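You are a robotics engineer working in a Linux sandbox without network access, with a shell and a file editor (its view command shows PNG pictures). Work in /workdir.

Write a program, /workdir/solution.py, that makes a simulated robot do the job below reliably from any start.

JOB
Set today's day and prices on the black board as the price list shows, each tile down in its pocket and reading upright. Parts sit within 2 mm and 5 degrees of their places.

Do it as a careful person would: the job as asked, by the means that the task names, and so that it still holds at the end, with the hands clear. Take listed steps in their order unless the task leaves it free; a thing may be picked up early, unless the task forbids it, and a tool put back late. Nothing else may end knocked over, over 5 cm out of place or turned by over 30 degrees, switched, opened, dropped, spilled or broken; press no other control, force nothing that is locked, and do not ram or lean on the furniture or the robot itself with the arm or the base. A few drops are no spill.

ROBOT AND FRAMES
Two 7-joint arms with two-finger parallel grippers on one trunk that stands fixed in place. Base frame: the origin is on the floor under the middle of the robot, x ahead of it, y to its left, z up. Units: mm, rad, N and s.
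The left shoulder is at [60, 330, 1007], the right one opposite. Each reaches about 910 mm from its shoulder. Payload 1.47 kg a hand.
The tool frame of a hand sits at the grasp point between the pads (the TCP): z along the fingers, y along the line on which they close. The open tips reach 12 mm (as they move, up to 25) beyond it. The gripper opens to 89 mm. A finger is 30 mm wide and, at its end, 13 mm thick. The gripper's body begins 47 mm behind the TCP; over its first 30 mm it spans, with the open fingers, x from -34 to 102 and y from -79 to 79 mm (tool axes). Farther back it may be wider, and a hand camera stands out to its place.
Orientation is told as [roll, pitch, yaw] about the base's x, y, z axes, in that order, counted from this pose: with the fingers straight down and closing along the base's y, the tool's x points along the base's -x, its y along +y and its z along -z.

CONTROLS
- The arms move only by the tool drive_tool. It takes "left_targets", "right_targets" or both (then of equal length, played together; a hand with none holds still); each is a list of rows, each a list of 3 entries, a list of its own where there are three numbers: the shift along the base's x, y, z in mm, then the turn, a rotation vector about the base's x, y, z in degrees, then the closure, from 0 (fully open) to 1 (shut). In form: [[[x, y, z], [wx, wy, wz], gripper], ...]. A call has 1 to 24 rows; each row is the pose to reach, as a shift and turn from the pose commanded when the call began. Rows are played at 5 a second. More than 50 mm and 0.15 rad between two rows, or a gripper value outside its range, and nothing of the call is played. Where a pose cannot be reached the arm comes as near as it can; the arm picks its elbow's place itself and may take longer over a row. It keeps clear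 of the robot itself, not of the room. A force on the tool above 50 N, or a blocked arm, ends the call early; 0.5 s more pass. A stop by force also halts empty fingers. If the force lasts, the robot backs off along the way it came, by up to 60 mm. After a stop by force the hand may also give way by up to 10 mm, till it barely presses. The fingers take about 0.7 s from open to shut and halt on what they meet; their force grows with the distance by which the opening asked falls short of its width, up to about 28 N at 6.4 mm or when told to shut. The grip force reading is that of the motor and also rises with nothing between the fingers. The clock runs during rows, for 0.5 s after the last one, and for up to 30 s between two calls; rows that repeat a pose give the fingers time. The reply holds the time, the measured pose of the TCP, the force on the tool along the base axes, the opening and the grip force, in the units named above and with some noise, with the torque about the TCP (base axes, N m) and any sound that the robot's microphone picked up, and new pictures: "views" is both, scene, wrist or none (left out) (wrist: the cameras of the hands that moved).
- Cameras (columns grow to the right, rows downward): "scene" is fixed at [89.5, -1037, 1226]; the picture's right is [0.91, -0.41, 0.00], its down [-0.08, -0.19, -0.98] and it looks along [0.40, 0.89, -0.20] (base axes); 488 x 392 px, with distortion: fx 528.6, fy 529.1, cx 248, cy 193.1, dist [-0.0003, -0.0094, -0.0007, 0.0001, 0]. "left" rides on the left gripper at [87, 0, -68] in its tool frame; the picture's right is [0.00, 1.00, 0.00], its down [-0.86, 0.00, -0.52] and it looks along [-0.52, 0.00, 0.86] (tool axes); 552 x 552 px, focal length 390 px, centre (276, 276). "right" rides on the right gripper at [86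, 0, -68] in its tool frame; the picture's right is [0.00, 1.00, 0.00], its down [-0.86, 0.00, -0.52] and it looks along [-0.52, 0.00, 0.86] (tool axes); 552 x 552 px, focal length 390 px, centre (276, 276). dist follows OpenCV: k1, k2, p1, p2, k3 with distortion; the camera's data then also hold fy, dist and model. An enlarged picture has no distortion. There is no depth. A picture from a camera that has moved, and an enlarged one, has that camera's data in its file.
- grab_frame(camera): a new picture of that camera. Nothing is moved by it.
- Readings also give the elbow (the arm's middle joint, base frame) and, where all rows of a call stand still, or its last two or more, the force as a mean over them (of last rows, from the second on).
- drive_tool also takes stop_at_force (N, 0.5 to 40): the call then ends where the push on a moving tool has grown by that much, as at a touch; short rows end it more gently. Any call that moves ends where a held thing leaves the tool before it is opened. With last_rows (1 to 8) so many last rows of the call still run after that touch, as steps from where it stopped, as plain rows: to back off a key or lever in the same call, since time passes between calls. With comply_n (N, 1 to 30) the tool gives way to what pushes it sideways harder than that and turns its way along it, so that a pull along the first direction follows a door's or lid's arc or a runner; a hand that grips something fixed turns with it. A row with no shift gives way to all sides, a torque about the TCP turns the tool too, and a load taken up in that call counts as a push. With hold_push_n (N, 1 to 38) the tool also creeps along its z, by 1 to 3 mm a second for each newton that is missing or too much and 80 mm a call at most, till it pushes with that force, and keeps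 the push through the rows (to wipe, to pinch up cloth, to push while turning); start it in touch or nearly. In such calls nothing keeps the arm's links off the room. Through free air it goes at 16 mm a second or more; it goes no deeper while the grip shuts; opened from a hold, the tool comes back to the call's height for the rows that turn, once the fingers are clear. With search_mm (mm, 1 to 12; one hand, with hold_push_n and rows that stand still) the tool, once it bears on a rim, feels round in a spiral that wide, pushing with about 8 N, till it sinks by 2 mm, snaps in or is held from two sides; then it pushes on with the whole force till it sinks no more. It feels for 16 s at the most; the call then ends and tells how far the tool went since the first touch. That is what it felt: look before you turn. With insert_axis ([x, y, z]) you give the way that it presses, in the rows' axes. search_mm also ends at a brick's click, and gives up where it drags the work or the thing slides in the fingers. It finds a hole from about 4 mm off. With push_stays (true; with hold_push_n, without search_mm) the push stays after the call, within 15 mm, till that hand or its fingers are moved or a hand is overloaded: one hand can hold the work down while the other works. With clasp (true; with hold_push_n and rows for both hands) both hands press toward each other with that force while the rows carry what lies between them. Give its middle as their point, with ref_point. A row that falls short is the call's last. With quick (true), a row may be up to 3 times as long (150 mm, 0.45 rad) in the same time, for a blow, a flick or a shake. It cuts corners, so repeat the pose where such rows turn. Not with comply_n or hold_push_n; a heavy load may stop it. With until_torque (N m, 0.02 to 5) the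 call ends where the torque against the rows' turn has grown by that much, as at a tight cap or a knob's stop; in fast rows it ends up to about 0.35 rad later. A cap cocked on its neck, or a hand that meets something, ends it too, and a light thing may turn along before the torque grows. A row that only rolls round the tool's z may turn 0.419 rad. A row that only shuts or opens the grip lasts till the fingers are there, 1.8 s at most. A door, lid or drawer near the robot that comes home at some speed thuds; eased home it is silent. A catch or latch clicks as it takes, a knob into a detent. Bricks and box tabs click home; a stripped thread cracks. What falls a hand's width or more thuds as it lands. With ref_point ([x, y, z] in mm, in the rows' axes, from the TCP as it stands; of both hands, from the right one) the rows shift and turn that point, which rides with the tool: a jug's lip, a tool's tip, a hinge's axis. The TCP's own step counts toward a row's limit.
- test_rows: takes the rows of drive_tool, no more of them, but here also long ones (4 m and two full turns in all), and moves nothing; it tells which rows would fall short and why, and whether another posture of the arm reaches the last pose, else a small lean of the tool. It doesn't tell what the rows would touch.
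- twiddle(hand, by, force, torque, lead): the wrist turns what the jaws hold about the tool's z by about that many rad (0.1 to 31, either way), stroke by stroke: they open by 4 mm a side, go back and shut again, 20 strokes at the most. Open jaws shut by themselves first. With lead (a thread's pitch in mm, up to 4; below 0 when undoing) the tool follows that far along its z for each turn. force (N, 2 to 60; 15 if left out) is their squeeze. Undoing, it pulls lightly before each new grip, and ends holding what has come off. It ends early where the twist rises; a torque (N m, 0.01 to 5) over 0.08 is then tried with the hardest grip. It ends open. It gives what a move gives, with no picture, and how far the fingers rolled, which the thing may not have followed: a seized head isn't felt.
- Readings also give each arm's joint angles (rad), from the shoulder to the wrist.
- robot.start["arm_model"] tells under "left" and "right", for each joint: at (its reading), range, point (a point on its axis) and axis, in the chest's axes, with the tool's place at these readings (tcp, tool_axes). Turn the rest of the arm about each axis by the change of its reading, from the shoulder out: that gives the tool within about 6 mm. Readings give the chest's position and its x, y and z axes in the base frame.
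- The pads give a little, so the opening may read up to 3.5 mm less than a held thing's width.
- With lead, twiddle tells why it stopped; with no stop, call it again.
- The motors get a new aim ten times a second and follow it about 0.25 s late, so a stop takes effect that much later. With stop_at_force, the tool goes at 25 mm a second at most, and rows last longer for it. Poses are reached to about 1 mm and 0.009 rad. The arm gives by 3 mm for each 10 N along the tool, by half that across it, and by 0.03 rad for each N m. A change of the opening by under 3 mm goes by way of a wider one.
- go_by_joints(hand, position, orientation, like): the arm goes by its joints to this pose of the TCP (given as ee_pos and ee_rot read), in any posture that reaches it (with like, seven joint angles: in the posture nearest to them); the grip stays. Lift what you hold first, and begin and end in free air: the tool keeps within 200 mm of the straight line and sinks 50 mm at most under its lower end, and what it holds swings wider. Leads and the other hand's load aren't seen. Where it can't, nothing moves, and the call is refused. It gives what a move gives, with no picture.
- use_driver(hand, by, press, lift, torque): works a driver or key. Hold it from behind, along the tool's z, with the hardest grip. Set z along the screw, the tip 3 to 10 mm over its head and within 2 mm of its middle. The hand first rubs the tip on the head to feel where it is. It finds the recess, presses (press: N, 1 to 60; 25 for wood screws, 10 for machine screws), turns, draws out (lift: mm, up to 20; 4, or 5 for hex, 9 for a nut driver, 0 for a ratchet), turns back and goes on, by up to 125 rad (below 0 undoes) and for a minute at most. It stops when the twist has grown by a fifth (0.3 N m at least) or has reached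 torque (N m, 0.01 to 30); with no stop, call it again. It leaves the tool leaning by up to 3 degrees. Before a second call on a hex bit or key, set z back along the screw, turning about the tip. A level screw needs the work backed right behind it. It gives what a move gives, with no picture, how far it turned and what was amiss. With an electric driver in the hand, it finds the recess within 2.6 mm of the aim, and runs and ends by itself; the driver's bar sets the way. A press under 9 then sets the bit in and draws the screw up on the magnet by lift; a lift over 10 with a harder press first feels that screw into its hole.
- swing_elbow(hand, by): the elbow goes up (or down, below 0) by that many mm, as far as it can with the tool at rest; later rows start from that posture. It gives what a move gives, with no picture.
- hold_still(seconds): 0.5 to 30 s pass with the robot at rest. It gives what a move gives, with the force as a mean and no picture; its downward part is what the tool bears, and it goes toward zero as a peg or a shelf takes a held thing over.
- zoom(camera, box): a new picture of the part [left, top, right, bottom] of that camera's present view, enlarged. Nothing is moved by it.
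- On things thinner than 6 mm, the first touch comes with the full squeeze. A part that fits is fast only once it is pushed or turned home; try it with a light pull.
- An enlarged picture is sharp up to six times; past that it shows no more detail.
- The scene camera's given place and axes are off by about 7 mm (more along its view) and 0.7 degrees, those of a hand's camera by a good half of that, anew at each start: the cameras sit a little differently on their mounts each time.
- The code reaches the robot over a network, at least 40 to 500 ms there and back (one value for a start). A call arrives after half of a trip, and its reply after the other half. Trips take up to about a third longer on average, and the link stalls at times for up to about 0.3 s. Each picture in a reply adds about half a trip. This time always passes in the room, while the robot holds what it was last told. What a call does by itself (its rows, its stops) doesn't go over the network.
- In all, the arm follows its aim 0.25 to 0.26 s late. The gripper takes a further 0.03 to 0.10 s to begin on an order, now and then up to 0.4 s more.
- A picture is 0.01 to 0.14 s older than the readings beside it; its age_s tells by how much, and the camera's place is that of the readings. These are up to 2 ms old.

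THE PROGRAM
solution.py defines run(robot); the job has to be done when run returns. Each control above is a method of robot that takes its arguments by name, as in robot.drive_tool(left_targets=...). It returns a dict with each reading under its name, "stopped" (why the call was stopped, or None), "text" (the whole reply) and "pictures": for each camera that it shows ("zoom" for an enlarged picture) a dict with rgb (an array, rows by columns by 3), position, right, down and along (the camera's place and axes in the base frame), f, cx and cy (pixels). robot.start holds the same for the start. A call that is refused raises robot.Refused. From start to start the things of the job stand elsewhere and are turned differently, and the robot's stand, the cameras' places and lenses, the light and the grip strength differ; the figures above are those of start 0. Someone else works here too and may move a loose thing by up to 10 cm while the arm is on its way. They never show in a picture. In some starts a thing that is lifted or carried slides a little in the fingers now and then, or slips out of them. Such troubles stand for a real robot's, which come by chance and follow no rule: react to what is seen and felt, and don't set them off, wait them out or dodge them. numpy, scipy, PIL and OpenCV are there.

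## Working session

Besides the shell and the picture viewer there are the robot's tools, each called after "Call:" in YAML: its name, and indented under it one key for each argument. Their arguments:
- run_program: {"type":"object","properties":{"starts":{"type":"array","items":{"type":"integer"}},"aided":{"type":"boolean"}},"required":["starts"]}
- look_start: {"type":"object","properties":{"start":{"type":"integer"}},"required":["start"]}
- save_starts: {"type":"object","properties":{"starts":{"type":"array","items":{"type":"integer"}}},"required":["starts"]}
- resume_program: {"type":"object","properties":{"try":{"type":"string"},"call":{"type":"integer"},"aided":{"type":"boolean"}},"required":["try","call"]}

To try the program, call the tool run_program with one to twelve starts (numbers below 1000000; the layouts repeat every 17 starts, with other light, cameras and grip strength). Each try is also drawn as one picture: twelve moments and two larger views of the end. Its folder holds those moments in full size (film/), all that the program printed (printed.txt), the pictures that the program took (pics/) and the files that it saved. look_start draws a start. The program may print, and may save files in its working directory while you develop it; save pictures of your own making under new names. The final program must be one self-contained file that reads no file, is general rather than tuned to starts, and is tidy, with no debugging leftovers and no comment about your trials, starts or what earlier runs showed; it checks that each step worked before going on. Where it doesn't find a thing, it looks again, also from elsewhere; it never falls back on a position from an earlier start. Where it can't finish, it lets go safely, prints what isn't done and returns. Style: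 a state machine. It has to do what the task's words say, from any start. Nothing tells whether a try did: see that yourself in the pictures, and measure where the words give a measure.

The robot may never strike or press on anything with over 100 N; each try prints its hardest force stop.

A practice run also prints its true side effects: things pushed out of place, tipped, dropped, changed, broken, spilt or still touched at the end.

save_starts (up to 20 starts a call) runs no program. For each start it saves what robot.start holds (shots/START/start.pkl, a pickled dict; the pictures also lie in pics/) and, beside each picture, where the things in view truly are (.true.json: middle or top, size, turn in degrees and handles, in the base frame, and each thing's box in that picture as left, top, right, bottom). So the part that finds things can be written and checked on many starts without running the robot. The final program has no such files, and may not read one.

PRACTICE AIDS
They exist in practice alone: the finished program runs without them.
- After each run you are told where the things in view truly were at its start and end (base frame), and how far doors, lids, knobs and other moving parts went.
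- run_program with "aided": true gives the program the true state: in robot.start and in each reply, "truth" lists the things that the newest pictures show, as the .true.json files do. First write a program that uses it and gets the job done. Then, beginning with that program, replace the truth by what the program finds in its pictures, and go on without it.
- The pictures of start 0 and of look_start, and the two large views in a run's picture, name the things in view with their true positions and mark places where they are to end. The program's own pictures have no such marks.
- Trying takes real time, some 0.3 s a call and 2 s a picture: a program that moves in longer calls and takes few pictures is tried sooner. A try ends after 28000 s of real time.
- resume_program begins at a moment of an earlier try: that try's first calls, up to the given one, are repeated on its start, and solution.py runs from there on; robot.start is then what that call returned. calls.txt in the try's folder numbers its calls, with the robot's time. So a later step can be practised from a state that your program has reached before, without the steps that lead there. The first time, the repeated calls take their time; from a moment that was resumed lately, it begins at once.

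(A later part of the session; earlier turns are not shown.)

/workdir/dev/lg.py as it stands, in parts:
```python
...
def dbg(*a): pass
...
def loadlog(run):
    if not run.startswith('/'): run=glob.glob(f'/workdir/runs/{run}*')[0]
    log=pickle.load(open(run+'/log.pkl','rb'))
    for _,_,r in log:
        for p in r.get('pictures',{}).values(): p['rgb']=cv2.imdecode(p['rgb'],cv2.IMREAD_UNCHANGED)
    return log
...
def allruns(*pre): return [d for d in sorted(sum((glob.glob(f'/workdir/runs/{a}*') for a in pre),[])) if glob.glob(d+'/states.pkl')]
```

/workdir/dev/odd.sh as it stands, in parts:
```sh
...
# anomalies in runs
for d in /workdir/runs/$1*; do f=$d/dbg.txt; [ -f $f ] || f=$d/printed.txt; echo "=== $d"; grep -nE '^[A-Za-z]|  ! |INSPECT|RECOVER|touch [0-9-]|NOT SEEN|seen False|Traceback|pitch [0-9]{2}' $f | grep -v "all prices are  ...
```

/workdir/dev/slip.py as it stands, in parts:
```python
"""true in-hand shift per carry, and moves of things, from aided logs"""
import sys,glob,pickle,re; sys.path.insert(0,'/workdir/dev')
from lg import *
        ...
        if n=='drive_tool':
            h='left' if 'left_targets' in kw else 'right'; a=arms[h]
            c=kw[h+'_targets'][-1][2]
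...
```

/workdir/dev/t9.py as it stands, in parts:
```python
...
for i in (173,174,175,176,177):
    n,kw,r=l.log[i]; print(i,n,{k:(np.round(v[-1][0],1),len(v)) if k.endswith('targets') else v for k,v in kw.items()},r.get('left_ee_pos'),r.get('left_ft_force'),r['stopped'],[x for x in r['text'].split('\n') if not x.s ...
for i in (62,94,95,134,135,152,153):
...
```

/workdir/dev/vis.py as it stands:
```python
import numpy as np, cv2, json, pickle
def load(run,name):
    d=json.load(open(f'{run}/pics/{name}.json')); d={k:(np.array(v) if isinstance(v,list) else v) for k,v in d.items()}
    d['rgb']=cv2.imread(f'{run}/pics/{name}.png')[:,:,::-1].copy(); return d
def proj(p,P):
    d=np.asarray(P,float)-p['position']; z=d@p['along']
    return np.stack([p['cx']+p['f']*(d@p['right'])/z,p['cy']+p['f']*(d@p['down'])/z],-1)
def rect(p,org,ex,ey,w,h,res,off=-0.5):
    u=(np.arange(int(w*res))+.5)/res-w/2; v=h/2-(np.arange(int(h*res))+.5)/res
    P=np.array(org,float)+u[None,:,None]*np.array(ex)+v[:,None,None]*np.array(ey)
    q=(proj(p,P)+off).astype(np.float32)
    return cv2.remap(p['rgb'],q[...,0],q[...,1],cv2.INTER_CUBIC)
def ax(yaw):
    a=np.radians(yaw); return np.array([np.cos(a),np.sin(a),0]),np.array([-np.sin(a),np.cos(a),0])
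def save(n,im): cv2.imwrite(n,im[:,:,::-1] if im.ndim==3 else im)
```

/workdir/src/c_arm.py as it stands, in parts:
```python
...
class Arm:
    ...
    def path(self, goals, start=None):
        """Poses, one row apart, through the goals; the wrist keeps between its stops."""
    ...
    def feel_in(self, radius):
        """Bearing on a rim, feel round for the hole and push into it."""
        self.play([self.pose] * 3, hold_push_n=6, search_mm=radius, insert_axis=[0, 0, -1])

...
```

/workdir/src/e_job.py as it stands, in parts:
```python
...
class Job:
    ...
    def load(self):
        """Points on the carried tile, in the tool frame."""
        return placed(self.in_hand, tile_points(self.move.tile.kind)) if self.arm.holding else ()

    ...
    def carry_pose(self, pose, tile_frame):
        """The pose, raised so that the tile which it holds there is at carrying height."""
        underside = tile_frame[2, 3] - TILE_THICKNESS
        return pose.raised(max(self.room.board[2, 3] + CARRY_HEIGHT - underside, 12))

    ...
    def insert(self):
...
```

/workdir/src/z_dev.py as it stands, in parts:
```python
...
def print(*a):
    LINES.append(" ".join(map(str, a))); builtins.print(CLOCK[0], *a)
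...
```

```bash
cd /workdir; cat > /tmp/se.py <<'EOF'
import sys,glob,pickle; sys.path.insert(0,'/workdir/dev')
from lg import *
for d in allruns('009','01'):
    log=pickle.load(open(d+'/log.pkl','rb'))
    for i,(n,kw,r) in enumerate(log):
        if 'search_mm' in kw:
            h='left' if 'left_targets' in kw else 'right'; p=lambda j:np.array(log[j][2][h+'_ee_pos'])
            nx=np.array(log[i+1][1][h+'_targets'][-1][0]); 
            u=[l for l in open(glob.glob(d+'/dbg.txt')[0] if glob.glob(d+'/dbg.txt') else d+'/printed.txt') if l.startswith(f'[{i-1} ') and 'lowered' in l][0].split('underside')[1].split()[0]
            print(d[14:],i,u,f"{r['time']-log[i-1][2]['time']:.0f}s",'moved',p(i)-p(i-1),'next err',p(i+1)-p(i)-nx,r[h+'_ft_force'],(r['stopped'] or '')[28:60].replace('):',''))
EOF
python3 /tmp/se.py
```

```text
009_start0 143 -1.4 5s moved [-0.7 -1.8 -5.7] next err [-0.1 -0.3 -0.3] [-0.8, -0.1, 1.7]  it sank and bears again, or i
010_start1 96 -2.1 3s moved [ 0.4 -0.2 -5.2] next err [ 0.9  0.5 -0.7] [-0.9, 0.0, 0.1]  it sank and bears again, or i
010_start1 122 -1.6 3s moved [ 0.  -0.2 -5.8] next err [0. 0. 0.] [-1.3, -1.5, 1.7] : it sank and bears again, or is
010_start1 149 -1.1 4s moved [-0.4  0.2 -5. ] next err [ 0.  -0.1  0. ] [0.3, -0.6, 1.1] : it sank and bears again, or is
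010_start2 76 -1.7 8s moved [-0.8 -1.4 -4.8] next err [ 0.  -0.3  0.5] [0.7, 0.5, -0.3]  it sank and bears again, or i
010_start3 54 -1.7 18s moved [-0.8 -0.2 -5.5] next err [-0.1 -1.7 -3. ] [-1.0, -0.1, 6.2] 
010_start3 69 -0.7 6s moved [-1.1 -0.3 -5.1] next err [0.1 0.  0. ] [0.8, 1.4, 0.3]  it sank and bears again, or i
010_start3 95 -0.8 4s moved [-0.6 -0.9 -6.6] next err [0. 0. 0.] [1.1, -0.1, 0.6]  it sank and bears again, or i
010_start3 109 -1.3 3s moved [-0.9 -0.4 -6.1] next err [0. 0. 0.] [-0.2, -1.3, 0.2]  it sank and bears again, or i
010_start3 136 -1.6 3s moved [-0.7 -0.3 -6.1] next err [0. 0. 0.] [0.5, -0.8, 0.4] : it sank and bears again, or is
010_start3 165 -3.3 18s moved [ 0.7 -0.1 -5. ] next err [ 1.   2.  -3.2] [-0.8, -0.5, 6.2] 
010_start3 192 -0.4 3s moved [-0.6 -0.3 -5.7] next err [0.1 0.  0. ] [0.3, 0.1, 0.3] : it sank and bears again, or is
010_start4 71 -1.9 7s moved [ 1.4  1.3 -6.5] next err [0. 0. 0.] [0.7, 0.9, 0.7] : it sank and bears again, or is
010_start4 84 -0.6 4s moved [ 2.4 -0.6 -6.6] next err [ 0.7 -0.6 -0.7] [0.0, 0.8, 0.9] : it sank and bears again, or is
010_start4 97 -1.4 3s moved [-0.6 -0.3 -5.6] next err [0.1 0.  0. ] [0.1, 0.4, 0.2] : it sank and bears again, or is
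010_start4 110 -0.9 3s moved [-0.6  0.3 -6.1] next err [ 0.5 -0.8  0.1] [1.0, 1.5, 1.1] : it sank and bears again, or is
010_start4 162 -0.5 5s moved [-1.4  0.  -5.6] next err [ 0.5  0.2 -1. ] [-0.2, 0.3, 0.1] : it sank and bears again, or is
010_start4 189 -2.4 12s moved [ 1.5  0.6 -4.3] next err [ 0.6 -0.3 -0.8] [-1.2, 0.1, 1.5] : it sank and bears again, or is
011_start10 132 -5.0 18s moved [ 0.3 -1.2 -0.5] next err [0.  0.1 0.1] [6.0, 9.3, 3.9] 
011_start10 146 -0.5 3s moved [-0.9 -0.4 -5.6] next err [0.1 0.  0. ] [-1.2, 0.0, 0.5]  it sank and bears again, or i
011_start10 160 -1.2 7s moved [ 0.5  1.5 -4.4] next err [ 0.8  0.7 -0.2] [-0.3, -0.9, 1.8]  it sank and bears again, or i
011_start5 55 1.1 3s moved [ 0.6  0.8 -6.7] next err [-0.7  0.4 -1. ] [0.4, 1.4, 0.9]  it sank and bears again, or i
011_start5 82 -0.3 8s moved [ 0.1  1.1 -5.2] next err [0.  0.1 0. ] [0.3, -0.1, 0.7]  it sank and bears again, or i
011_start5 109 0.6 3s moved [ 1.4  0.2 -6.6] next err [0.1 0.  0. ] [0.8, 0.0, 0.1] : it sank and bears again, or is
011_start5 135 -4.4 5s moved [ 1.  -0.7  0.1] next err [0.9  0.4  1.09] [0.3, 0.9, 0.9] : it sank and bears again, or is
011_start5 140 1.3 3s moved [ 0.5  0.2 -6.5] next err [ 0.   0.  -0.2] [-0.1, 0.4, 1.2] : it sank and bears again, or is
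011_start5 196 -0.4 9s moved [-0.1  1.7 -5.7] next err [0.8 0.7 0.3] [0.2, -0.2, 0.1] : it sank and bears again, or is
011_start6 82 -1.9 18s moved [-1.5  0.4 -4.8] next err [-2.5 -1.6 -3.9] [0.7, 1.5, 6.7] 
011_start6 152 -3.1 7s moved [ 0.2  0.9 -4.7] next err [ 0.7  0.3 -0.1] [-1.3, -1.0, 0.2]  it sank and bears again, or i
011_start7 55 -1.0 18s moved [-1.5 -0.2 -5.2] next err [-2.  -2.4 -4.9] [2.6, 2.8, 5.6] 
011_start7 81 -1.1 3s moved [-0.4 -0.1 -6. ] next err [0.1 0.  0. ] [-0.1, 0.6, 0.3]  it sank and bears again, or i
011_start7 120 -2.6 3s moved [-0.6  0.1 -5.6] next err [0.8 0.8 0. ] [-0.3, 0.1, 0.8] : it sank and bears again, or is
011_start7 134 -2.3 3s moved [-0.1  0.5 -5.5] next err [0.1 0.  0. ] [0.2, 0.1, 1.1] : it sank and bears again, or is
011_start7 173 -1.0 4s moved [-3.   2.  -6.8] next err [ 0.   0.  -0.5] [0.1, -1.0, 0.8] : it sank and bears again, or is
011_start8 60 -0.8 7s moved [ 1.5  1.5 -5.1] next err [0.  0.  0.1] [-1.2, -0.6, -0.2]  it sank and bears again, or i
012_start11 55 0.8 5s moved [-0.1  3.3 -6.5] next err [0.1 0.  0. ] [-1.3, -0.4, 1.4]  it sank and bears again, or i
012_start11 82 0.3 12s moved [ 0.1 -0.3 -5.3] next err [ 0.2  -0.3   0.65] [-0.3, 0.9, 0.7]  it sank and bears again, or i
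012_start11 99 -2.8 3s moved [-1.3 -0.5 -5.1] next err [0.  0.1 0. ] [-0.2, -1.1, 0.8]  it sank and bears again, or i
012_start11 115 0.6 4s moved [-1.1 -0.5 -6.9] next err [0. 0. 0.] [-0.3, -0.9, 0.4] : it sank and bears again, or is
012_start12 56 -0.8 12s moved [ 1.5  0.  -4.8] next err [0.7 0.9 0.1] [-0.9, -0.2, 0.8] : it sank and bears again, or is
012_start13 56 -0.2 6s moved [-1.3 -0.1 -5.5] next err [ 0.1 -0.1  0. ] [1.2, 0.2, 0.1] : it sank and bears again, or is
012_start13 70 -0.6 18s moved [-1.5  0.8 -5.3] next err [-1.9  0.  -3.3] [1.5, 1.0, 5.1] 
012_start13 96 0.1 4s moved [-1.6  0.4 -6.1] next err [0.1 0.  0. ] [0.2, 0.4, 0.2] : it sank and bears again, or is
012_start13 151 -3.1 18s moved [-1.1 -0.3 -4.6] next err [ 0.9 -2.4 -2.4] [0.1, 2.4, 2.2] 
012_start14 55 0.5 3s moved [ 1.1 -0.1 -5.7] next err [ 0.  -0.1  0. ] [-0.3, 0.7, 0.5]  it sank and bears again, or i
012_start14 71 0.6 4s moved [-2.6  0.2 -6.8] next err [0. 0. 0.] [-0.3, 0.6, 0.3]  it sank and bears again, or i
012_start14 84 -4.6 17s moved [-2.7  0.2 -0.1] next err [-3.6   7.6  -5.01] [-1.9, -9.4, 6.5] 
012_start14 89 1.2 4s moved [ 0.   0.2 -6.1] next err [-0.7  -0.9   0.11] [-0.8, 1.2, 0.4]  it sank and bears again, or i
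012_start14 94 1.3 3s moved [-0.6 -0.4 -6.1] next err [0.5  0.1  0.73] [0.5, -0.8, 0.4]  it sank and bears again, or i
012_start14 111 1.0 3s moved [-0.8 -0.4 -6.8] next err [0. 0. 0.] [-0.2, 1.2, 0.7]  it sank and bears again, or i
012_start14 153 1.2 6s moved [ 0.7 -3.  -7. ] next err [-0.1 -0.1  0.1] [0.3, 0.4, 0.5] : it sank and bears again, or is
012_start14 168 -0.3 3s moved [-0.2  0.1 -5.8] next err [0.  0.1 0. ] [-0.6, 0.6, -0.2] : it sank and bears again, or is
012_start15 74 -1.3 3s moved [-0.4 -0.1 -5.4] next err [0. 0. 0.] [0.0, 0.3, 2.3] : it sank and bears again, or is
012_start15 128 -1.7 16s moved [-1.8  1.1 -5.5] next err [-0.2  0.3  0. ] [1.3, 0.4, 0.9]  it sank and bears again, or i
012_start16 55 0.2 4s moved [ 0.  -1.7 -7. ] next err [0.1 0.  0.1] [-0.8, -0.6, 1.8]  it sank and bears again, or i
012_start16 70 -0.6 18s moved [-1.4 -0.7 -5.8] next err [ 2.   0.2 -2.7] [-9.9, -4.3, 7.9] 
012_start16 111 -0.4 18s moved [-1.3  0.1 -5.4] next err [-0.3  4.4 -3.5] [1.6, -5.2, 5.6] 
012_start16 166 -0.5 3s moved [-0.5 -0.4 -6. ] next err [0.  0.2 0. ] [1.2, -1.7, 1.0] : it sank and bears again, or is
012_start16 192 -0.7 3s moved [-0.5 -0.3 -6. ] next err [0. 0. 0.] [-1.1, 0.2, 1.1] : it sank and bears again, or is
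```

```bash
cd /workdir; wc -l src/*.py; cat src/a_model.py
```

```text
  185 src/a_model.py
  357 src/b_vision.py
  171 src/c_arm.py
  346 src/d_room.py
  437 src/e_job.py
   42 src/z_dev.py
 1538 total
"""Set the day and the prices on the black pocket board as the price list shows.

The hand cameras are calibrated on the board's pocket outlines.  The tiles pictured
on the price list are cut out and serve as the templates by which the real tiles are
recognised and measured, on the counter and in the fingers.  A state machine (Job)
then moves one tile at a time and checks every step by picture, grip width or touch.

Units are mm, degrees and N.  A frame is a 4 x 4 matrix in the base frame.  The frame
of a printed thing lies in the middle of its face, x to the right and y up as it reads.
"""
import itertools
from collections import Counter
from contextlib import suppress
from dataclasses import dataclass, field
from enum import Enum, auto
from functools import lru_cache
from typing import NamedTuple

import cv2
import numpy as np
from scipy.ndimage import gaussian_filter, gaussian_filter1d, gaussian_gradient_magnitude
from scipy.optimize import least_squares
from scipy.spatial.transform import Rotation


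# ------------------------------------------------------------------ shapes of the things

class Kind(NamedTuple):
    """A sort of tile."""
    size: tuple         # width and height of its face
    bar: tuple          # length, thickness and y of its red underline
    listed: float       # how much larger the list prints its lettering


DIGIT = Kind((30.0, 40.0), (21.4, 3.3, -13.55), 1.135)
DAY = Kind((56.0, 34.0), (42.2, 2.5, -11.33), 1.11)
TILE_THICKNESS = 18.0

BOARD_SIZE = (280.0, 235.0)
BOARD_THICKNESS = 19.0
BAND_HEIGHT = 58.0                  # the red band along the board's top
POCKETS = [(78.0, 86.5, DAY)] + [(x, y, DIGIT) for y in (29.5, -26.5, -82.5)
                                 for x in (-2.0, 45.0, 92.0)]
POCKET_DEPTH = 7.0
OUTLINE_EXCESS = 2.55               # a pocket's light outline, over the size of its tile
BLANK_SPOTS = [(x, y) for x in (-100.0, -70.0) for y in (-80.0, -35.0, 10.0)]

LIST_SCALE = 1.05                   # the list pictures the board at this scale
LIST_SLOPE = 60.0
LIST_WIDTH = 420.0
LIST_BELOW, LIST_ABOVE = 142.0, 166.0       # panel below and above the picture's middle
LIST_BOX = ((-LIST_WIDTH / 2, LIST_WIDTH / 2), (22 - LIST_BELOW, LIST_ABOVE), (-1, 0))

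TRAY_SIZE = (250.0, 260.0)
TRAY_RIM, TRAY_FLOOR, RIM_WIDTH = 12.0, 4.0, 7.0
USUAL_COUNTER = 840.0               # where the search for the counter's height begins

FULL_OPENING = 88.7


def tip_depth(opening):
    """How far the finger tips reach beyond the TCP; they swing back as they open."""
    return float(np.interp(opening, (0, 30, 36, 46, 62, 75, 89),
                           (24.3, 24.8, 24.5, 23.6, 20.8, 17.3, 12.1)))


def finger_boxes(opening):
    """Pads, pad carriers and links as (x, y, z) ranges in the tool frame."""
    half, tip = opening / 2, tip_depth(opening)
    boxes = [((-15, 15), (half, half + 13), (tip - 42, tip)),
             ((-12, 12), (half - 4, half + 34), (tip - 72, tip - 42))]
    return boxes + [(x, (-y[1], -y[0]), z) for x, y, z in boxes]


BODY_BOXES = [((-32, 32), (-52, 52), (-150, -47)),      # housing
              ((-9, 9), (-88, 88), (-95, -50)),         # outer links
              ((-57, -30), (-18, 18), (-130, -83)),     # plug
              ((30, 112), (-16, 16), (-130, -66)),      # camera and bracket
              ((-48, 48), (-48, 48), (-250, -150))]     # wrist


def box_points(box, step):
    """Points on the surface of a box."""
    axes = [np.linspace(a, b, int(np.ceil((b - a) / step)) + 1) for a, b in box]
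    points = np.stack(np.meshgrid(*axes), -1).reshape(-1, 3)
    return points[np.isclose(points[..., None], np.array(box)).any((1, 2))]


@lru_cache(maxsize=None)
def hand_points(opening):
    """Points on the fingers and points on the rest of the hand, in the tool frame."""
    return (np.vstack([box_points(box, 6) for box in finger_boxes(opening)]),
            np.vstack([box_points(box, 14) for box in BODY_BOXES]))


def tile_box(kind):
    width, height = kind.size
    return (-width / 2, width / 2), (-height / 2, height / 2), (-TILE_THICKNESS, 0)


@lru_cache(maxsize=None)
def tile_points(kind):
    return box_points(tile_box(kind), 9)


# ------------------------------------------------------------------------------ geometry

def frame(position=(0, 0, 0), yaw=0.0, pitch=0.0, roll=0.0):
    matrix = np.eye(4)
    matrix[:3, :3] = Rotation.from_euler("xyz", (roll, pitch, yaw), degrees=True).as_matrix()
    matrix[:3, 3] = position
    return matrix


def nudged(matrix, twist):
    """The frame shifted and turned in its own axes by (x, y, z, rotation vector)."""
    step = np.eye(4)
    step[:3, :3] = cv2.Rodrigues(np.radians(np.asarray(twist[3:], float)))[0]
    step[:3, 3] = twist[:3]
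    return matrix @ step


def placed(matrix, points):
    """Points given in a frame (with or without z), in the base frame."""
    points = np.asarray(points, float)
    return points @ matrix[:3, :points.shape[-1]].T + matrix[:3, 3]


def local(matrix, points):
    return (np.asarray(points, float) - matrix[:3, 3]) @ matrix[:3, :3]


def relative(outer, inner):
    return np.linalg.solve(outer, inner)


def yaw_of(matrix):
    return float(np.degrees(np.arctan2(matrix[1, 0], matrix[0, 0])))


def tilt_of(matrix):
    return float(np.degrees(np.arccos(np.clip(matrix[2, 2], -1, 1))))


def wrapped(angle):
    return (angle + 180) % 360 - 180


def flat_distance(a, b):
    return float(np.hypot(*(a[:2, 3] - b[:2, 3])))


def within(outer, size, inner):
    """Whether a frame's origin lies over a rectangle of that size round another's."""
    return bool((abs(local(outer, inner[:3, 3])[:2]) < np.divide(size, 2)).all())


FINGERS_DOWN = np.diag([-1.0, 1.0, -1.0, 1.0])
SHIFTS, TURNS = np.eye(6)[:3], np.eye(6)[3:]
SLIDING = np.array([*SHIFTS[:2], TURNS[2]])     # the freedoms of a thing on a known level
LEVEL = np.array([*SHIFTS, TURNS[2]])           # ... on an unknown level
FREE = np.eye(6)


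class Pose(NamedTuple):
    """A tool pose whose closing line is level.  A positive lean lifts the camera."""
    x: float
    y: float
    z: float
    heading: float
    lean: float = 0.0

    @classmethod
    def of(cls, tool):
        heading = np.degrees(np.arctan2(-tool[0, 1], tool[1, 1]))
        return cls(*tool[:3, 3], heading, np.degrees(np.arctan2(tool[2, 0], -tool[2, 2])))

    @property
    def tool(self):
        return frame(self[:3], self.heading, self.lean) @ FINGERS_DOWN

    def raised(self, by):
        return self._replace(z=self.z + by)
```

```bash
cd /workdir; cat src/b_vision.py
```

```text
# ------------------------------------------------------------------------------ pictures

def grid(size, scale):
    """x and y of the pixel centres of a flat picture of that size, at scale px/mm."""
    columns, rows = (int(round(side * scale)) for side in size)
    return np.meshgrid((np.arange(columns) - (columns - 1) / 2) / scale,
                       ((rows - 1) / 2 - np.arange(rows)) / scale)


def rectangle(x, y, centre, size, soft):
    """Coverage of a rectangle whose edges are ramps of the width soft."""
    return (np.clip((size[0] / 2 - abs(x - centre[0])) / soft + 0.5, 0, 1)
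            * np.clip((size[1] / 2 - abs(y - centre[1])) / soft + 0.5, 0, 1))


class View:
    """A hand camera's picture, with the parts that the robot's own hand hides."""

    def __init__(self, picture, arm):
        self.arm, self.tool = arm, arm.tool
        rgb = np.asarray(picture["rgb"], np.float32)
        self.green, self.white = np.ascontiguousarray(rgb[..., 1]), rgb.min(2)
        self.red = (rgb[..., 0] - rgb[..., 1]) / (rgb[..., 0] + rgb[..., 1] + 20)
        self.lens = np.array([[picture["f"], 0, picture["cx"] - 0.5],
                              [0, picture["f"], picture["cy"] - 0.5], [0, 0, 1]])
        axes = np.column_stack([picture[name] for name in ("right", "down", "along")])
        self.given = frame(picture["position"])
        self.given[:3, :3] = Rotation.from_matrix(axes).as_matrix()
        self.clear = np.ones(rgb.shape[:2], np.float32)
        for box in finger_boxes(arm.opening):
            self.hide(self.tool, box)

    @property
    def camera(self):
        return nudged(self.given, self.arm.mount)

    def pixels(self, points):
        rays = local(self.camera, points) @ self.lens.T
        return rays[..., :2] / np.maximum(rays[..., 2:], 1.0)

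    def on_plane(self, pixels, plane, mount=None):
        """Where the pixels' rays meet a plane, in that plane's x and y."""
        camera = relative(plane, self.camera if mount is None else nudged(self.given, mount))
        rays = np.column_stack([pixels, np.ones(len(pixels))]) @ np.linalg.inv(self.lens).T
        rays = rays @ camera[:3, :3].T
        return camera[:2, 3] - rays[:, :2] * camera[2, 3] / rays[:, 2:]

    def silhouette(self, matrix, box):
        """Mask of the pixels that a box covers."""
        corners = self.pixels(placed(matrix, list(itertools.product(*box))))
        mask = np.zeros(self.clear.shape, np.uint8)
        hull = cv2.convexHull(np.clip(corners, -2e4, 2e4).round().astype(np.int32))
        return cv2.fillConvexPoly(mask, hull, 1) > 0

    def hide(self, matrix, box):
        self.clear[self.silhouette(matrix, box)] = 0

    def flat(self, layer, plane, size, scale):
        """The layer as it looks on a plane, seen square on."""
        columns, rows = (int(round(side * scale)) for side in size)
        to_plane = np.array([[1, 0, -(columns - 1) / 2], [0, -1, (rows - 1) / 2],
                             [0, 0, scale]])
        warp = self.lens @ relative(self.camera, plane)[:3, [0, 1, 3]] @ to_plane
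        return cv2.warpPerspective(layer, warp, (columns, rows),
                                   flags=cv2.INTER_LINEAR | cv2.WARP_INVERSE_MAP)

    def sample(self, layer, points):
        """The layer at the points, NaN where they are hidden or outside the picture."""
        at = self.pixels(points).reshape(len(points), -1, 2).astype(np.float32)
        values = cv2.remap(layer, at, None, cv2.INTER_CUBIC)
        values[cv2.remap(self.clear, at, None, cv2.INTER_LINEAR) < 0.99] = np.nan
        return values.reshape(points.shape[:-1])

    def shows(self, matrix, kind):
        """Whether the print of such a tile would lie in clear view there, and near enough."""
        return bool(0 < self.grain(matrix) < 1.4 and
                    self.flat(self.clear, matrix, np.subtract(kind.size, 3), 0.5).min() > 0.99)

    def confuses(self, a, b):
        """Whether two frames look the same in this view."""
        apart = np.linalg.norm(self.pixels(a[:3, 3]) - self.pixels(b[:3, 3])) * self.grain(a)
        return apart < 2.5 and abs(wrapped(yaw_of(a) - yaw_of(b))) < 4

    def grain(self, matrix):
        """The size of a pixel, in mm, at the frame's origin."""
        return local(self.camera, matrix[:3, 3])[2] / self.lens[0, 0]


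# -------------------------------------------------------------- the board and the price list

def best_match(view, layers, templates, planes, size, scale):
    """Score and frame of the best place for the templates on any of the planes."""
    x, y = grid(size, scale)
    best = (-1.0, None)
    layers = [cv2.GaussianBlur(layer * view.clear, (0, 0), 1.2) for layer in layers]
    for plane in planes:
        score = 0
        for layer, template in zip(layers, templates):
            flat = view.flat(layer, plane, size, scale)
            flat[::2, ::2] += 0.05       # keeps blank areas from matching by chance
            score += cv2.matchTemplate(flat, template.astype(np.float32), cv2.TM_CCOEFF_NORMED)
        row, column = np.unravel_index(score.argmax(), score.shape)
        if score[row, column] / len(layers) > best[0]:
            height, width = templates[0].shape
            patch = np.s_[row:row + height, column:column + width]
            best = (score[row, column] / len(layers),
                    plane @ frame((x[patch].mean(), y[patch].mean(), 0)))
    return best


def band_template(x, y):
    return rectangle(x, y, (0, (BOARD_SIZE[1] - BAND_HEIGHT) / 2), (BOARD_SIZE[0], BAND_HEIGHT), 4)


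def spot_board(view, height):
    """A rough frame of the board, from its red band and its pocket outlines."""
    x, y = grid(np.add(BOARD_SIZE, 10), 0.4)
    outlines = sum(rectangle(x, y, place, np.add(kind.size, 6), 4)
                   - rectangle(x, y, place, np.add(kind.size, -1), 4) for *place, kind in POCKETS)
    thin = cv2.morphologyEx(view.white, cv2.MORPH_TOPHAT, np.ones((5, 5)))
    layers = np.clip(thin / 40, 0, 1), np.clip(view.red * 3, 0, 1)
    middle = view.on_plane(view.lens[None, :2, 2], frame((0, 0, height)))[0]
    planes = [frame((*middle, height), yaw) for yaw in range(0, 360, 3)]
    return best_match(view, layers, (outlines, band_template(x, y)), planes, (900, 900), 0.4)[1]


def spot_list(view, board):
    """A rough frame of the list's picture, which leans on the counter behind the board."""
    x, y = (axis / LIST_SCALE for axis in grid(np.multiply(BOARD_SIZE, LIST_SCALE), 0.4))
    cells = sum(rectangle(x, y, place, kind.size, 4) for *place, kind in POCKETS)
    layers = view.green / 255, np.clip(view.red * 3, 0, 1)
    foot = board[:3, 3] - (0, 0, BOARD_THICKNESS)
    planes = [frame(foot + (behind, 0, 0), yaw, roll=LIST_SLOPE) @ frame((0, LIST_BELOW, 0))
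              for behind in range(100, 340, 12) for yaw in range(-114, -65, 6)]
    return best_match(view, layers, (cells, band_template(x, y)), planes, (900, 330), 0.4)[1]


def spot_tray(view, counter):
    """Score and frame of the best match for a tray's rim in the view."""
    x, y = grid(np.add(TRAY_SIZE, 24), 0.5)
    rim = (rectangle(x, y, (0, 0), np.add(TRAY_SIZE, 2), 2)
           - rectangle(x, y, (0, 0), np.subtract(TRAY_SIZE, 12), 2))
    edges = gaussian_gradient_magnitude(np.log(view.green + 10), 0.8)
    level = frame((0, 0, counter + TRAY_RIM))
    middle = view.on_plane(view.lens[None, :2, 2], level)[0]
    planes = [level @ frame((*middle, 0), yaw) for yaw in range(0, 180, 2)]
    return best_match(view, [np.clip(edges * 30, 0, 1)], [rim], planes, (560, 560), 0.5)


def outline(pockets, excess, scale=1.0):
    """Points along the sides of the pockets, with their outward normals."""
    points, normals = [], []
    for *place, kind in pockets:
        for normal in np.array([(1, 0), (-1, 0), (0, 1), (0, -1)]):
            for share in np.linspace(-0.38, 0.38, 5):
                points.append(place + np.add(kind.size, excess) * (normal / 2 + share * normal[::-1]))
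                normals.append(normal)
    return np.array(points) * scale, np.array(normals, float)


def trace(view, plane, points, normals, reach, ridge):
    """Search across an outline for a light line (ridge) or for a light-to-dark edge.

    Returns the indices of the points where one was found, and its pixels there."""
    step, blur = 0.1, max(0.6, 0.9 * view.grain(plane))
    rim = int(2.5 * blur / step)
    across = np.arange(-round(reach / step) - rim, round(reach / step) + rim + 1) * step
    strips = (points[:, None, None] + across[:, None, None] * normals[:, None, None]
              + np.linspace(-2, 2, 5)[:, None] * normals[:, None, None, ::-1])
    profile = view.sample(view.white if ridge else view.green, placed(plane, strips)).mean(2)
    order = 2 if ridge else 1
    response = -gaussian_filter1d(profile, blur / step, 1, order, truncate=2.5 + ridge)
    response = np.nan_to_num(response[:, rim:-rim]) * (blur / step) ** order
    peak = response.argmax(1)
    found = np.flatnonzero((response.max(1) > 5) & (peak > 0) & (peak < response.shape[1] - 1))
    on_line = points + across[rim + peak, None] * normals
    return found, view.pixels(placed(plane, on_line[found]))


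def fit_outline(views, plane, lines, freedoms, reaches, ridge=True, calibrate=()):
    """Fit a printed outline to the views, and with it the camera mounts of those arms.

    Returns the frame, the share of the visible outline that fits, and its point count."""
    points, normals = lines
    doubt = np.array([4, 4, 4, 0.5, 0.5, 0.5])      # of a camera's mount as it is given
    count = len(freedoms)
    for reach in reaches:
        traced = [(view, *trace(view, plane, points, normals, reach, ridge)) for view in views]
        if sum(len(found) for _, found, _ in traced) < 6:
            return plane, 0.0, 0

        def misfit(values):
            mounts = dict(zip(calibrate, values[count:].reshape(-1, 6)))
            moved = nudged(plane, values[:count] @ freedoms)
            gaps = [((view.on_plane(pixels, moved, mounts.get(view.arm)) - points[found])
                     * normals[found]).sum(1) for view, found, pixels in traced]
            return np.concatenate([*gaps, 0.02 * values[:count],
                                   *(0.2 * mount / doubt for mount in mounts.values())])

        first = np.concatenate([np.zeros(count), *(arm.mount for arm in calibrate)])
        fit = least_squares(misfit, first, loss="soft_l1", f_scale=0.05 + 0.08 * reach, max_nfev=40)
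        plane = nudged(plane, fit.x[:count] @ freedoms)
        for arm, mount in zip(calibrate, fit.x[count:].reshape(-1, 6)):
            arm.mount = mount
    good = int((abs(fit.fun[:-len(first)]) < 0.6).sum())
    visible = sum(np.isfinite(view.sample(view.green, placed(plane, points))).sum() for view in views)
    return plane, good / max(visible, 1), good


# ---------------------------------------------------------------------------------- tiles

FACE_SCALE = 2.5        # px/mm of the face templates
FACE_MARGIN = 4.4       # the rounded rim of a tile, both sides together, is left out
SAME_FACE = 0.08        # unexplained share up to which a tile is taken to show a listed face
STILL_THERE = 0.3       # ... up to which a known tile is taken to be where it was
ANY_TILE = 0.6          # ... up to which a thing with a red bar is taken for a tile


def ink_at(view, matrix, size, zoom=1.0):
    """The dark strokes on a face, with shadow and glare evened out."""
    rim = 10
    flat = view.flat(view.green, matrix, (size + 2 * rim / FACE_SCALE) * zoom, FACE_SCALE / zoom)
    paper = cv2.morphologyEx(flat, cv2.MORPH_CLOSE, np.ones((2 * rim + 1, 2 * rim + 1), np.uint8))
    ink = ((paper - flat) / (paper + 0.1 * paper.max() + 1))[rim:-rim, rim:-rim]
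    contrast = cv2.blur(cv2.dilate(ink, np.ones((25, 25), np.uint8)), (13, 13))
    return ink / (np.maximum(contrast, 0.3 * contrast.max()) + 1e-3)


class Face:
    """The print of a tile, as the list pictures it: ink from 0 (paper) to 1."""

    def __init__(self, view, cell, kind):
        self.kind = kind
        self.size = np.subtract(kind.size, FACE_MARGIN)
        self.x, self.y = grid(self.size, FACE_SCALE)
        length, thickness, bar_y = kind.bar
        self.lettered = self.y > bar_y + thickness / 2 + 1.5
        self.bar = rectangle(self.x, self.y, (0, bar_y), (length, thickness), 0.9)
        ink = ink_at(view, cell, self.size, kind.listed)
        paper, dark = np.percentile(ink, (40, 95))
        self.ink = np.clip((ink - paper) / max(dark - paper, 0.01), 0, 1) * self.lettered + self.bar

    def likeness(self, other):
        if other.kind != self.kind:
            return 0.0
        a, b = (gaussian_filter(face.ink, 1.5)[self.lettered] for face in (self, other))
        return float(np.corrcoef(a, b)[0, 1])

    @lru_cache(maxsize=None)
    def blurred(self, blur):
        """An orthonormal basis for the print in any focus near that one, and its gradient."""
        ink, down, right, *curved = (
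            gaussian_filter(self.ink, blur * FACE_SCALE, order, mode="nearest").ravel()
            for order in ((0, 0), (1, 0), (0, 1), (0, 2), (2, 0), (1, 1)))
        basis = np.linalg.qr(np.column_stack([np.ones_like(ink), ink, *curved]))[0]
        return basis, np.column_stack([right, -down]) * FACE_SCALE / np.linalg.norm(ink - ink.mean())

    def misfit(self, view, matrix, blur):
        """What the print leaves unexplained there; its squares sum to 1 if it explains nothing."""
        ink = cv2.GaussianBlur(ink_at(view, matrix, self.size), (0, 0), blur * FACE_SCALE,
                               borderType=cv2.BORDER_REPLICATE).ravel()
        ink = ink - ink.mean()
        if ink @ self.ink.ravel() <= 0:
            return np.full(len(ink), len(ink) ** -0.5)
        basis, _ = self.blurred(round(float(np.hypot(blur, 0.5 * view.grain(matrix))), 1))
        return (ink - basis @ (basis.T @ ink)) / np.linalg.norm(ink)

    def align(self, view, matrix, freedoms, doubts, blurs=(1.6, 0.6)):
        """Fit the face's frame to a view.  Returns the unexplained share and the frame."""
        points = np.column_stack([self.x.ravel(), self.y.ravel(), np.zeros(self.x.size)])
        rays = points - local(matrix, view.camera[:3, 3])
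        moves = freedoms[:, None, :3] + np.cross(np.radians(freedoms[:, None, 3:]), points)
        drifts = moves[..., :2] - moves[..., 2:] * rays[:, :2] / rays[:, 2:]
        values = np.zeros(len(freedoms))
        for blur in blurs:
            basis, gradient = self.blurred(round(float(np.hypot(blur, 0.5 * view.grain(matrix))), 1))
            slopes = (drifts * gradient).sum(2).T
            slopes -= basis @ (basis.T @ slopes)
            for _ in range(15):
                gaps = self.misfit(view, nudged(matrix, values @ freedoms), blur)
                prior = np.diag((gaps @ gaps + 1e-3) / 100 / np.square(doubts))
                change = -np.linalg.solve(slopes.T @ slopes + prior, slopes.T @ gaps + prior @ values)
                values += change
                if abs(change).max() < 0.05:
                    break
        return float(gaps @ gaps), nudged(matrix, values @ freedoms)


@dataclass(eq=False)
class Tile:
    frame: np.ndarray
    kind: Kind
    face: Face              # the listed face that it shows, None if it shows none of them
    misfit: float
    grain: float            # pixel size of the view that it was measured in
    missed: int = 0         # views in a row that should have shown it and did not
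    failed: set = field(default_factory=set)    # grips that did not work where it lies

    def update(self, sighting):
        if flat_distance(self.frame, sighting.frame) > 8:
            self.failed = set()
        self.frame, self.face = sighting.frame, sighting.face
        self.misfit, self.grain = sighting.misfit, sighting.grain


def underlines(view, plane):
    """Middle, direction and length of each short red bar, taken to lie in that plane."""
    thin = cv2.morphologyEx(cv2.GaussianBlur(view.red, (0, 0), 0.7), cv2.MORPH_TOPHAT,
                            np.ones((25, 25)))
    red = (np.minimum(thin, view.red) > 0.13) & (view.clear > 0)
    count, labels, stats, _ = cv2.connectedComponentsWithStats(red.astype(np.uint8))
    for label in range(1, count):
        if not 12 < stats[label, cv2.CC_STAT_AREA] < 6000:
            continue
        rows, columns = np.nonzero(labels == label)
        points = view.on_plane(np.column_stack([columns, rows]), plane)
        spread, axes = np.linalg.eigh(np.cov(points.T))
        thickness, length = np.sqrt(12 * abs(spread))
        if 14 < length < 60 and thickness < 0.33 * length:
            yield points.mean(0), np.degrees(np.arctan2(axes[1, 1], axes[0, 1])), length


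def sight(view, pairs):
    """The tile that results from the best of these pairs of a face and a guessed frame."""
    fits = [(*face.align(view, guess, FREE, (8, 8, 12, 2, 2, 10)), face) for face, guess in pairs]
    misfit, matrix, face = min(fits, key=lambda fit: fit[0])
    return Tile(matrix, face.kind, face if misfit < SAME_FACE else None, misfit, view.grain(matrix))


def spot_tiles(view, faces, height, expected):
    """The face-up tiles in a view: the expected ones where they lie, others by their bars."""
    tiles = []
    for tile in expected:
        if tile.face:
            new = sight(view, [(tile.face, tile.frame)])
            if new.face or (new.misfit < STILL_THERE and view.confuses(new.frame, tile.frame)):
                tiles.append(new if new.face else tile)
    level = frame((0, 0, height))
    for middle, direction, length in underlines(view, level):
        bars = [view.pixels(placed(tile.frame, (0, tile.kind.bar[2]))) for tile in tiles]
        if bars and np.linalg.norm(view.on_plane(bars, level) - middle, axis=1).min() < 8:
            continue
        kind = min((DIGIT, DAY), key=lambda kind: abs(np.log(length / kind.bar[0])))
        guesses = [level @ frame((*middle, 0), direction + turn) @ frame((0, -kind.bar[2], 0))
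                   for turn in (0, 180)]
        guesses = [guess for guess in guesses if view.shows(guess, kind)]
        pairs = [(face, guess) for face in faces if face.kind == kind for guess in guesses]
        if not pairs:
            continue
        pairs.sort(key=lambda pair: np.square(pair[0].misfit(view, pair[1], 1.6)).sum())
        tile = sight(view, pairs[:3])
        if tile.face is None:
            face = pairs[0][0]
            tile.frame = max(guesses, key=lambda guess: ink_at(view, guess, face.size)[face.lettered].sum())
        if abs(tile.frame[2, 3] - height) < 45 and (tile.face or len(guesses) == 2 and tile.misfit < ANY_TILE):
            tiles.append(tile)
    return tiles
```

```bash
cd /workdir; cat src/c_arm.py
```

```text
# ---------------------------------------------------------------------------------- arms

class Dropped(Exception):
    """The tile has left the fingers."""


class Stuck(Exception):
    """A hand could not get to where it was sent."""


class Arm:
    """One arm: its reach, its latest readings and its motions."""

    ROW_MM, ROW_DEGREES = 36.0, 7.0

    def __init__(self, robot, name):
        self.robot, self.name = robot, name
        self.side = 1 if name == "left" else -1
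        model = robot.start["arm_model"][name]
        points, last_axis = np.array(model["point"]), np.array(model["axis"][6])
        hand = np.array(model["tcp"]) - points[4]
        self.shoulder = robot.start["chest position"] + points[0] @ robot.start["chest axes"]
        self.span = np.linalg.norm(np.diff(points[[0, 3, 4]], axis=0), axis=1).sum()
        self.hand_length = abs(hand @ last_axis)
        self.wrist_offset = np.linalg.norm(np.cross(hand, last_axis))
        self.spin = -np.sign(hand @ last_axis)
        self.swing = model["axis"][0][2]
        self.mount = np.zeros(6)        # correction of the camera's place on the hand
        self.closure = 0.0
        self.holding = False
        self.read(robot.start)
        self.aim = self.tool            # the commanded frame, as far as it is known

    def read(self, reply):
        self.position, self.orientation, self.opening, self.joints = (
            reply[f"{self.name}_{key}"] for key in ("ee_pos", "ee_rot", "grip_width", "joint angles"))
        roll, pitch, yaw = np.degrees(self.orientation)
        self.tool = frame(self.position, yaw, pitch, roll) @ FINGERS_DOWN

    @property
    def pose(self):
        return Pose.of(self.aim)

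    def bearing(self, x, y):
        return np.degrees(np.arctan2(y - self.shoulder[1], x - self.shoulder[0]))

    def turn(self, pose):
        """The wrist's turn; its stops lie at 0 and 360, with the camera toward the shoulder."""
        return (pose.heading - self.bearing(pose.x, pose.y)) % 360

    def spare_reach(self, pose):
        heading, lean = np.radians(pose[3:])
        along = np.array([-np.sin(lean) * np.cos(heading), -np.sin(lean) * np.sin(heading),
                          -np.cos(lean)])
        flange = np.array(pose[:3]) - self.hand_length * along - self.shoulder
        axial = flange @ along
        radial = np.sqrt(max(flange @ flange - axial ** 2, 0.0))
        return self.span - np.hypot(axial, radial - self.wrist_offset)

    def effort(self, pose):
        """A cost that grows near the limits of the arm and is infinite beyond them."""
        spare, from_stop = self.spare_reach(pose), 180 - abs(self.turn(pose) - 180)
        if spare < 4 or from_stop < 8:
            return np.inf
        return (max(0.0, 30 - spare) / 14) ** 2 + (max(0.0, 25 - from_stop) / 14) ** 2

    def path(self, goals, start=None):
        """Poses, one row apart, through the goals; the wrist keeps between its stops."""
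        turn = self.turn(start or self.pose)
        if start is None:
            start, by_joint = self.pose, 180 + self.spin * np.degrees(self.joints[6])
            turn = by_joint + wrapped(turn - by_joint)
        poses, here = [], np.array(start._replace(heading=turn))
        for goal in goals:
            there = np.array(goal._replace(heading=self.turn(goal)))
            line = np.linspace(here, there, 41)
            line[:, 3] += self.bearing(line[:, 0], line[:, 1])
            steps = np.diff(line, axis=0)
            rows = 40 * max(np.linalg.norm(steps[:, :3], axis=1).max() / self.ROW_MM,
                            np.linalg.norm(steps[:, 3:], axis=1).max() / self.ROW_DEGREES)
            pace = np.cumsum([0.4, *np.ones(int(np.ceil(rows))), 0.4])
            for share in pace / pace[-1]:
                x, y, z, turn, lean = here + share * (there - here)
                poses.append(Pose(x, y, z, turn + self.bearing(x, y), lean))
            here = there
        return poses

    def rows(self, poses):
        rows, last = [], np.zeros(3)
        for tool in (pose.tool for pose in poses):
            turn = Rotation.from_matrix(tool[:3, :3] @ self.aim[:3, :3].T).as_rotvec(degrees=True)
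            long_way = turn * (1 - 360 / max(np.linalg.norm(turn), 1e-6))
            last = min(turn, long_way, key=lambda vector: np.linalg.norm(vector - last))
            rows.append([(tool[:3, 3] - self.aim[:3, 3]).tolist(), last.tolist(), self.closure])
        return {f"{self.name}_targets": rows}

    def can_follow(self, poses):
        """Ask the controller whether it could drive through these poses."""
        picks = np.unique(np.linspace(0, len(poses) - 1, 24).round().astype(int))
        try:
            reply = self.robot.test_rows(**self.rows([poses[index] for index in picks]))
        except self.robot.Refused:
            return True
        return "would fall short" not in reply["text"]

    def play(self, poses, **options):
        """Drive through the poses.  Returns False if the arm was stopped or fell short."""
        for first in range(0, len(poses), 24):
            part = poses[first:first + 24]
            reply = self.robot.drive_tool(**self.rows(part), **options)
            self.read(reply)
            error = relative(part[-1].tool, self.tool)
            arrived = (not reply["stopped"] and "out of reach" not in reply["text"]
                       and np.linalg.norm(error[:3, 3]) < 5)
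            self.aim = self.tool
            if arrived:     # most of the difference is the joints' own scatter
                turn = Rotation.from_matrix(error[:3, :3]).as_rotvec(degrees=True)
                self.aim = nudged(part[-1].tool, 0.3 * np.concatenate([error[:3, 3], turn]))
            if self.holding and self.opening < DIGIT.size[0] - 6:
                self.holding = False
                raise Dropped
            if not arrived:
                return False
        return True

    def drive(self, *goals):
        if not self.play(self.path(goals)):
            raise Stuck(f"the {self.name} hand did not get to {np.round(goals[-1])}")

    def rise(self, by):
        """Go straight up, as far as the arm can."""
        self.play(self.path([self.pose.raised(by)]))

    def lower(self, goal, slow):
        """Go over the goal and down, slowly over the last mm.  Returns True if it touched first."""
        height = max(self.pose.z - goal.z, 1.0)
        slow = min(slow, height)
        heights = [*np.linspace(height, slow, 2 + int((height - slow) / 12))[1:],
                   *np.linspace(slow, 0, 2 + min(int(slow / 1.1), 12))[1:]]
        poses = self.path([goal.raised(height)]) + [goal.raised(up) for up in heights]
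        return not self.play(poses, stop_at_force=4)

    def untwist(self):
        """Take the posture with the elbow straight above the arm, at the same pose."""
        first = self.swing * np.radians(self.bearing(*self.position[:2]))
        like = [float(first), 0.0, 0.0, self.joints[3], 0.0, *self.joints[5:]]
        with suppress(self.robot.Refused):
            self.read(self.robot.go_by_joints(hand=self.name, position=list(self.position),
                                              orientation=list(self.orientation), like=like))
            self.aim = self.tool

    def feel_in(self, radius):
        """Bearing on a rim, feel round for the hole and push into it."""
        self.play([self.pose] * 3, hold_push_n=6, search_mm=radius, insert_axis=[0, 0, -1])

    def set_opening(self, opening):
        """Choose the opening that the fingers take during the next motion."""
        self.closure = float(np.clip(1 - opening / FULL_OPENING, 0, 1))

    def work_fingers(self, opening):
        self.holding = False
        self.set_opening(opening)
        self.play([self.pose] * 4)

    def look(self, box=None):
        """A new picture from the hand's camera, or of a part of its view."""
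        reply = (self.robot.grab_frame(camera=self.name) if box is None
                 else self.robot.zoom(camera=self.name, box=[float(edge) for edge in box]))
        return View(reply["pictures"][self.name if box is None else "zoom"], self)
```

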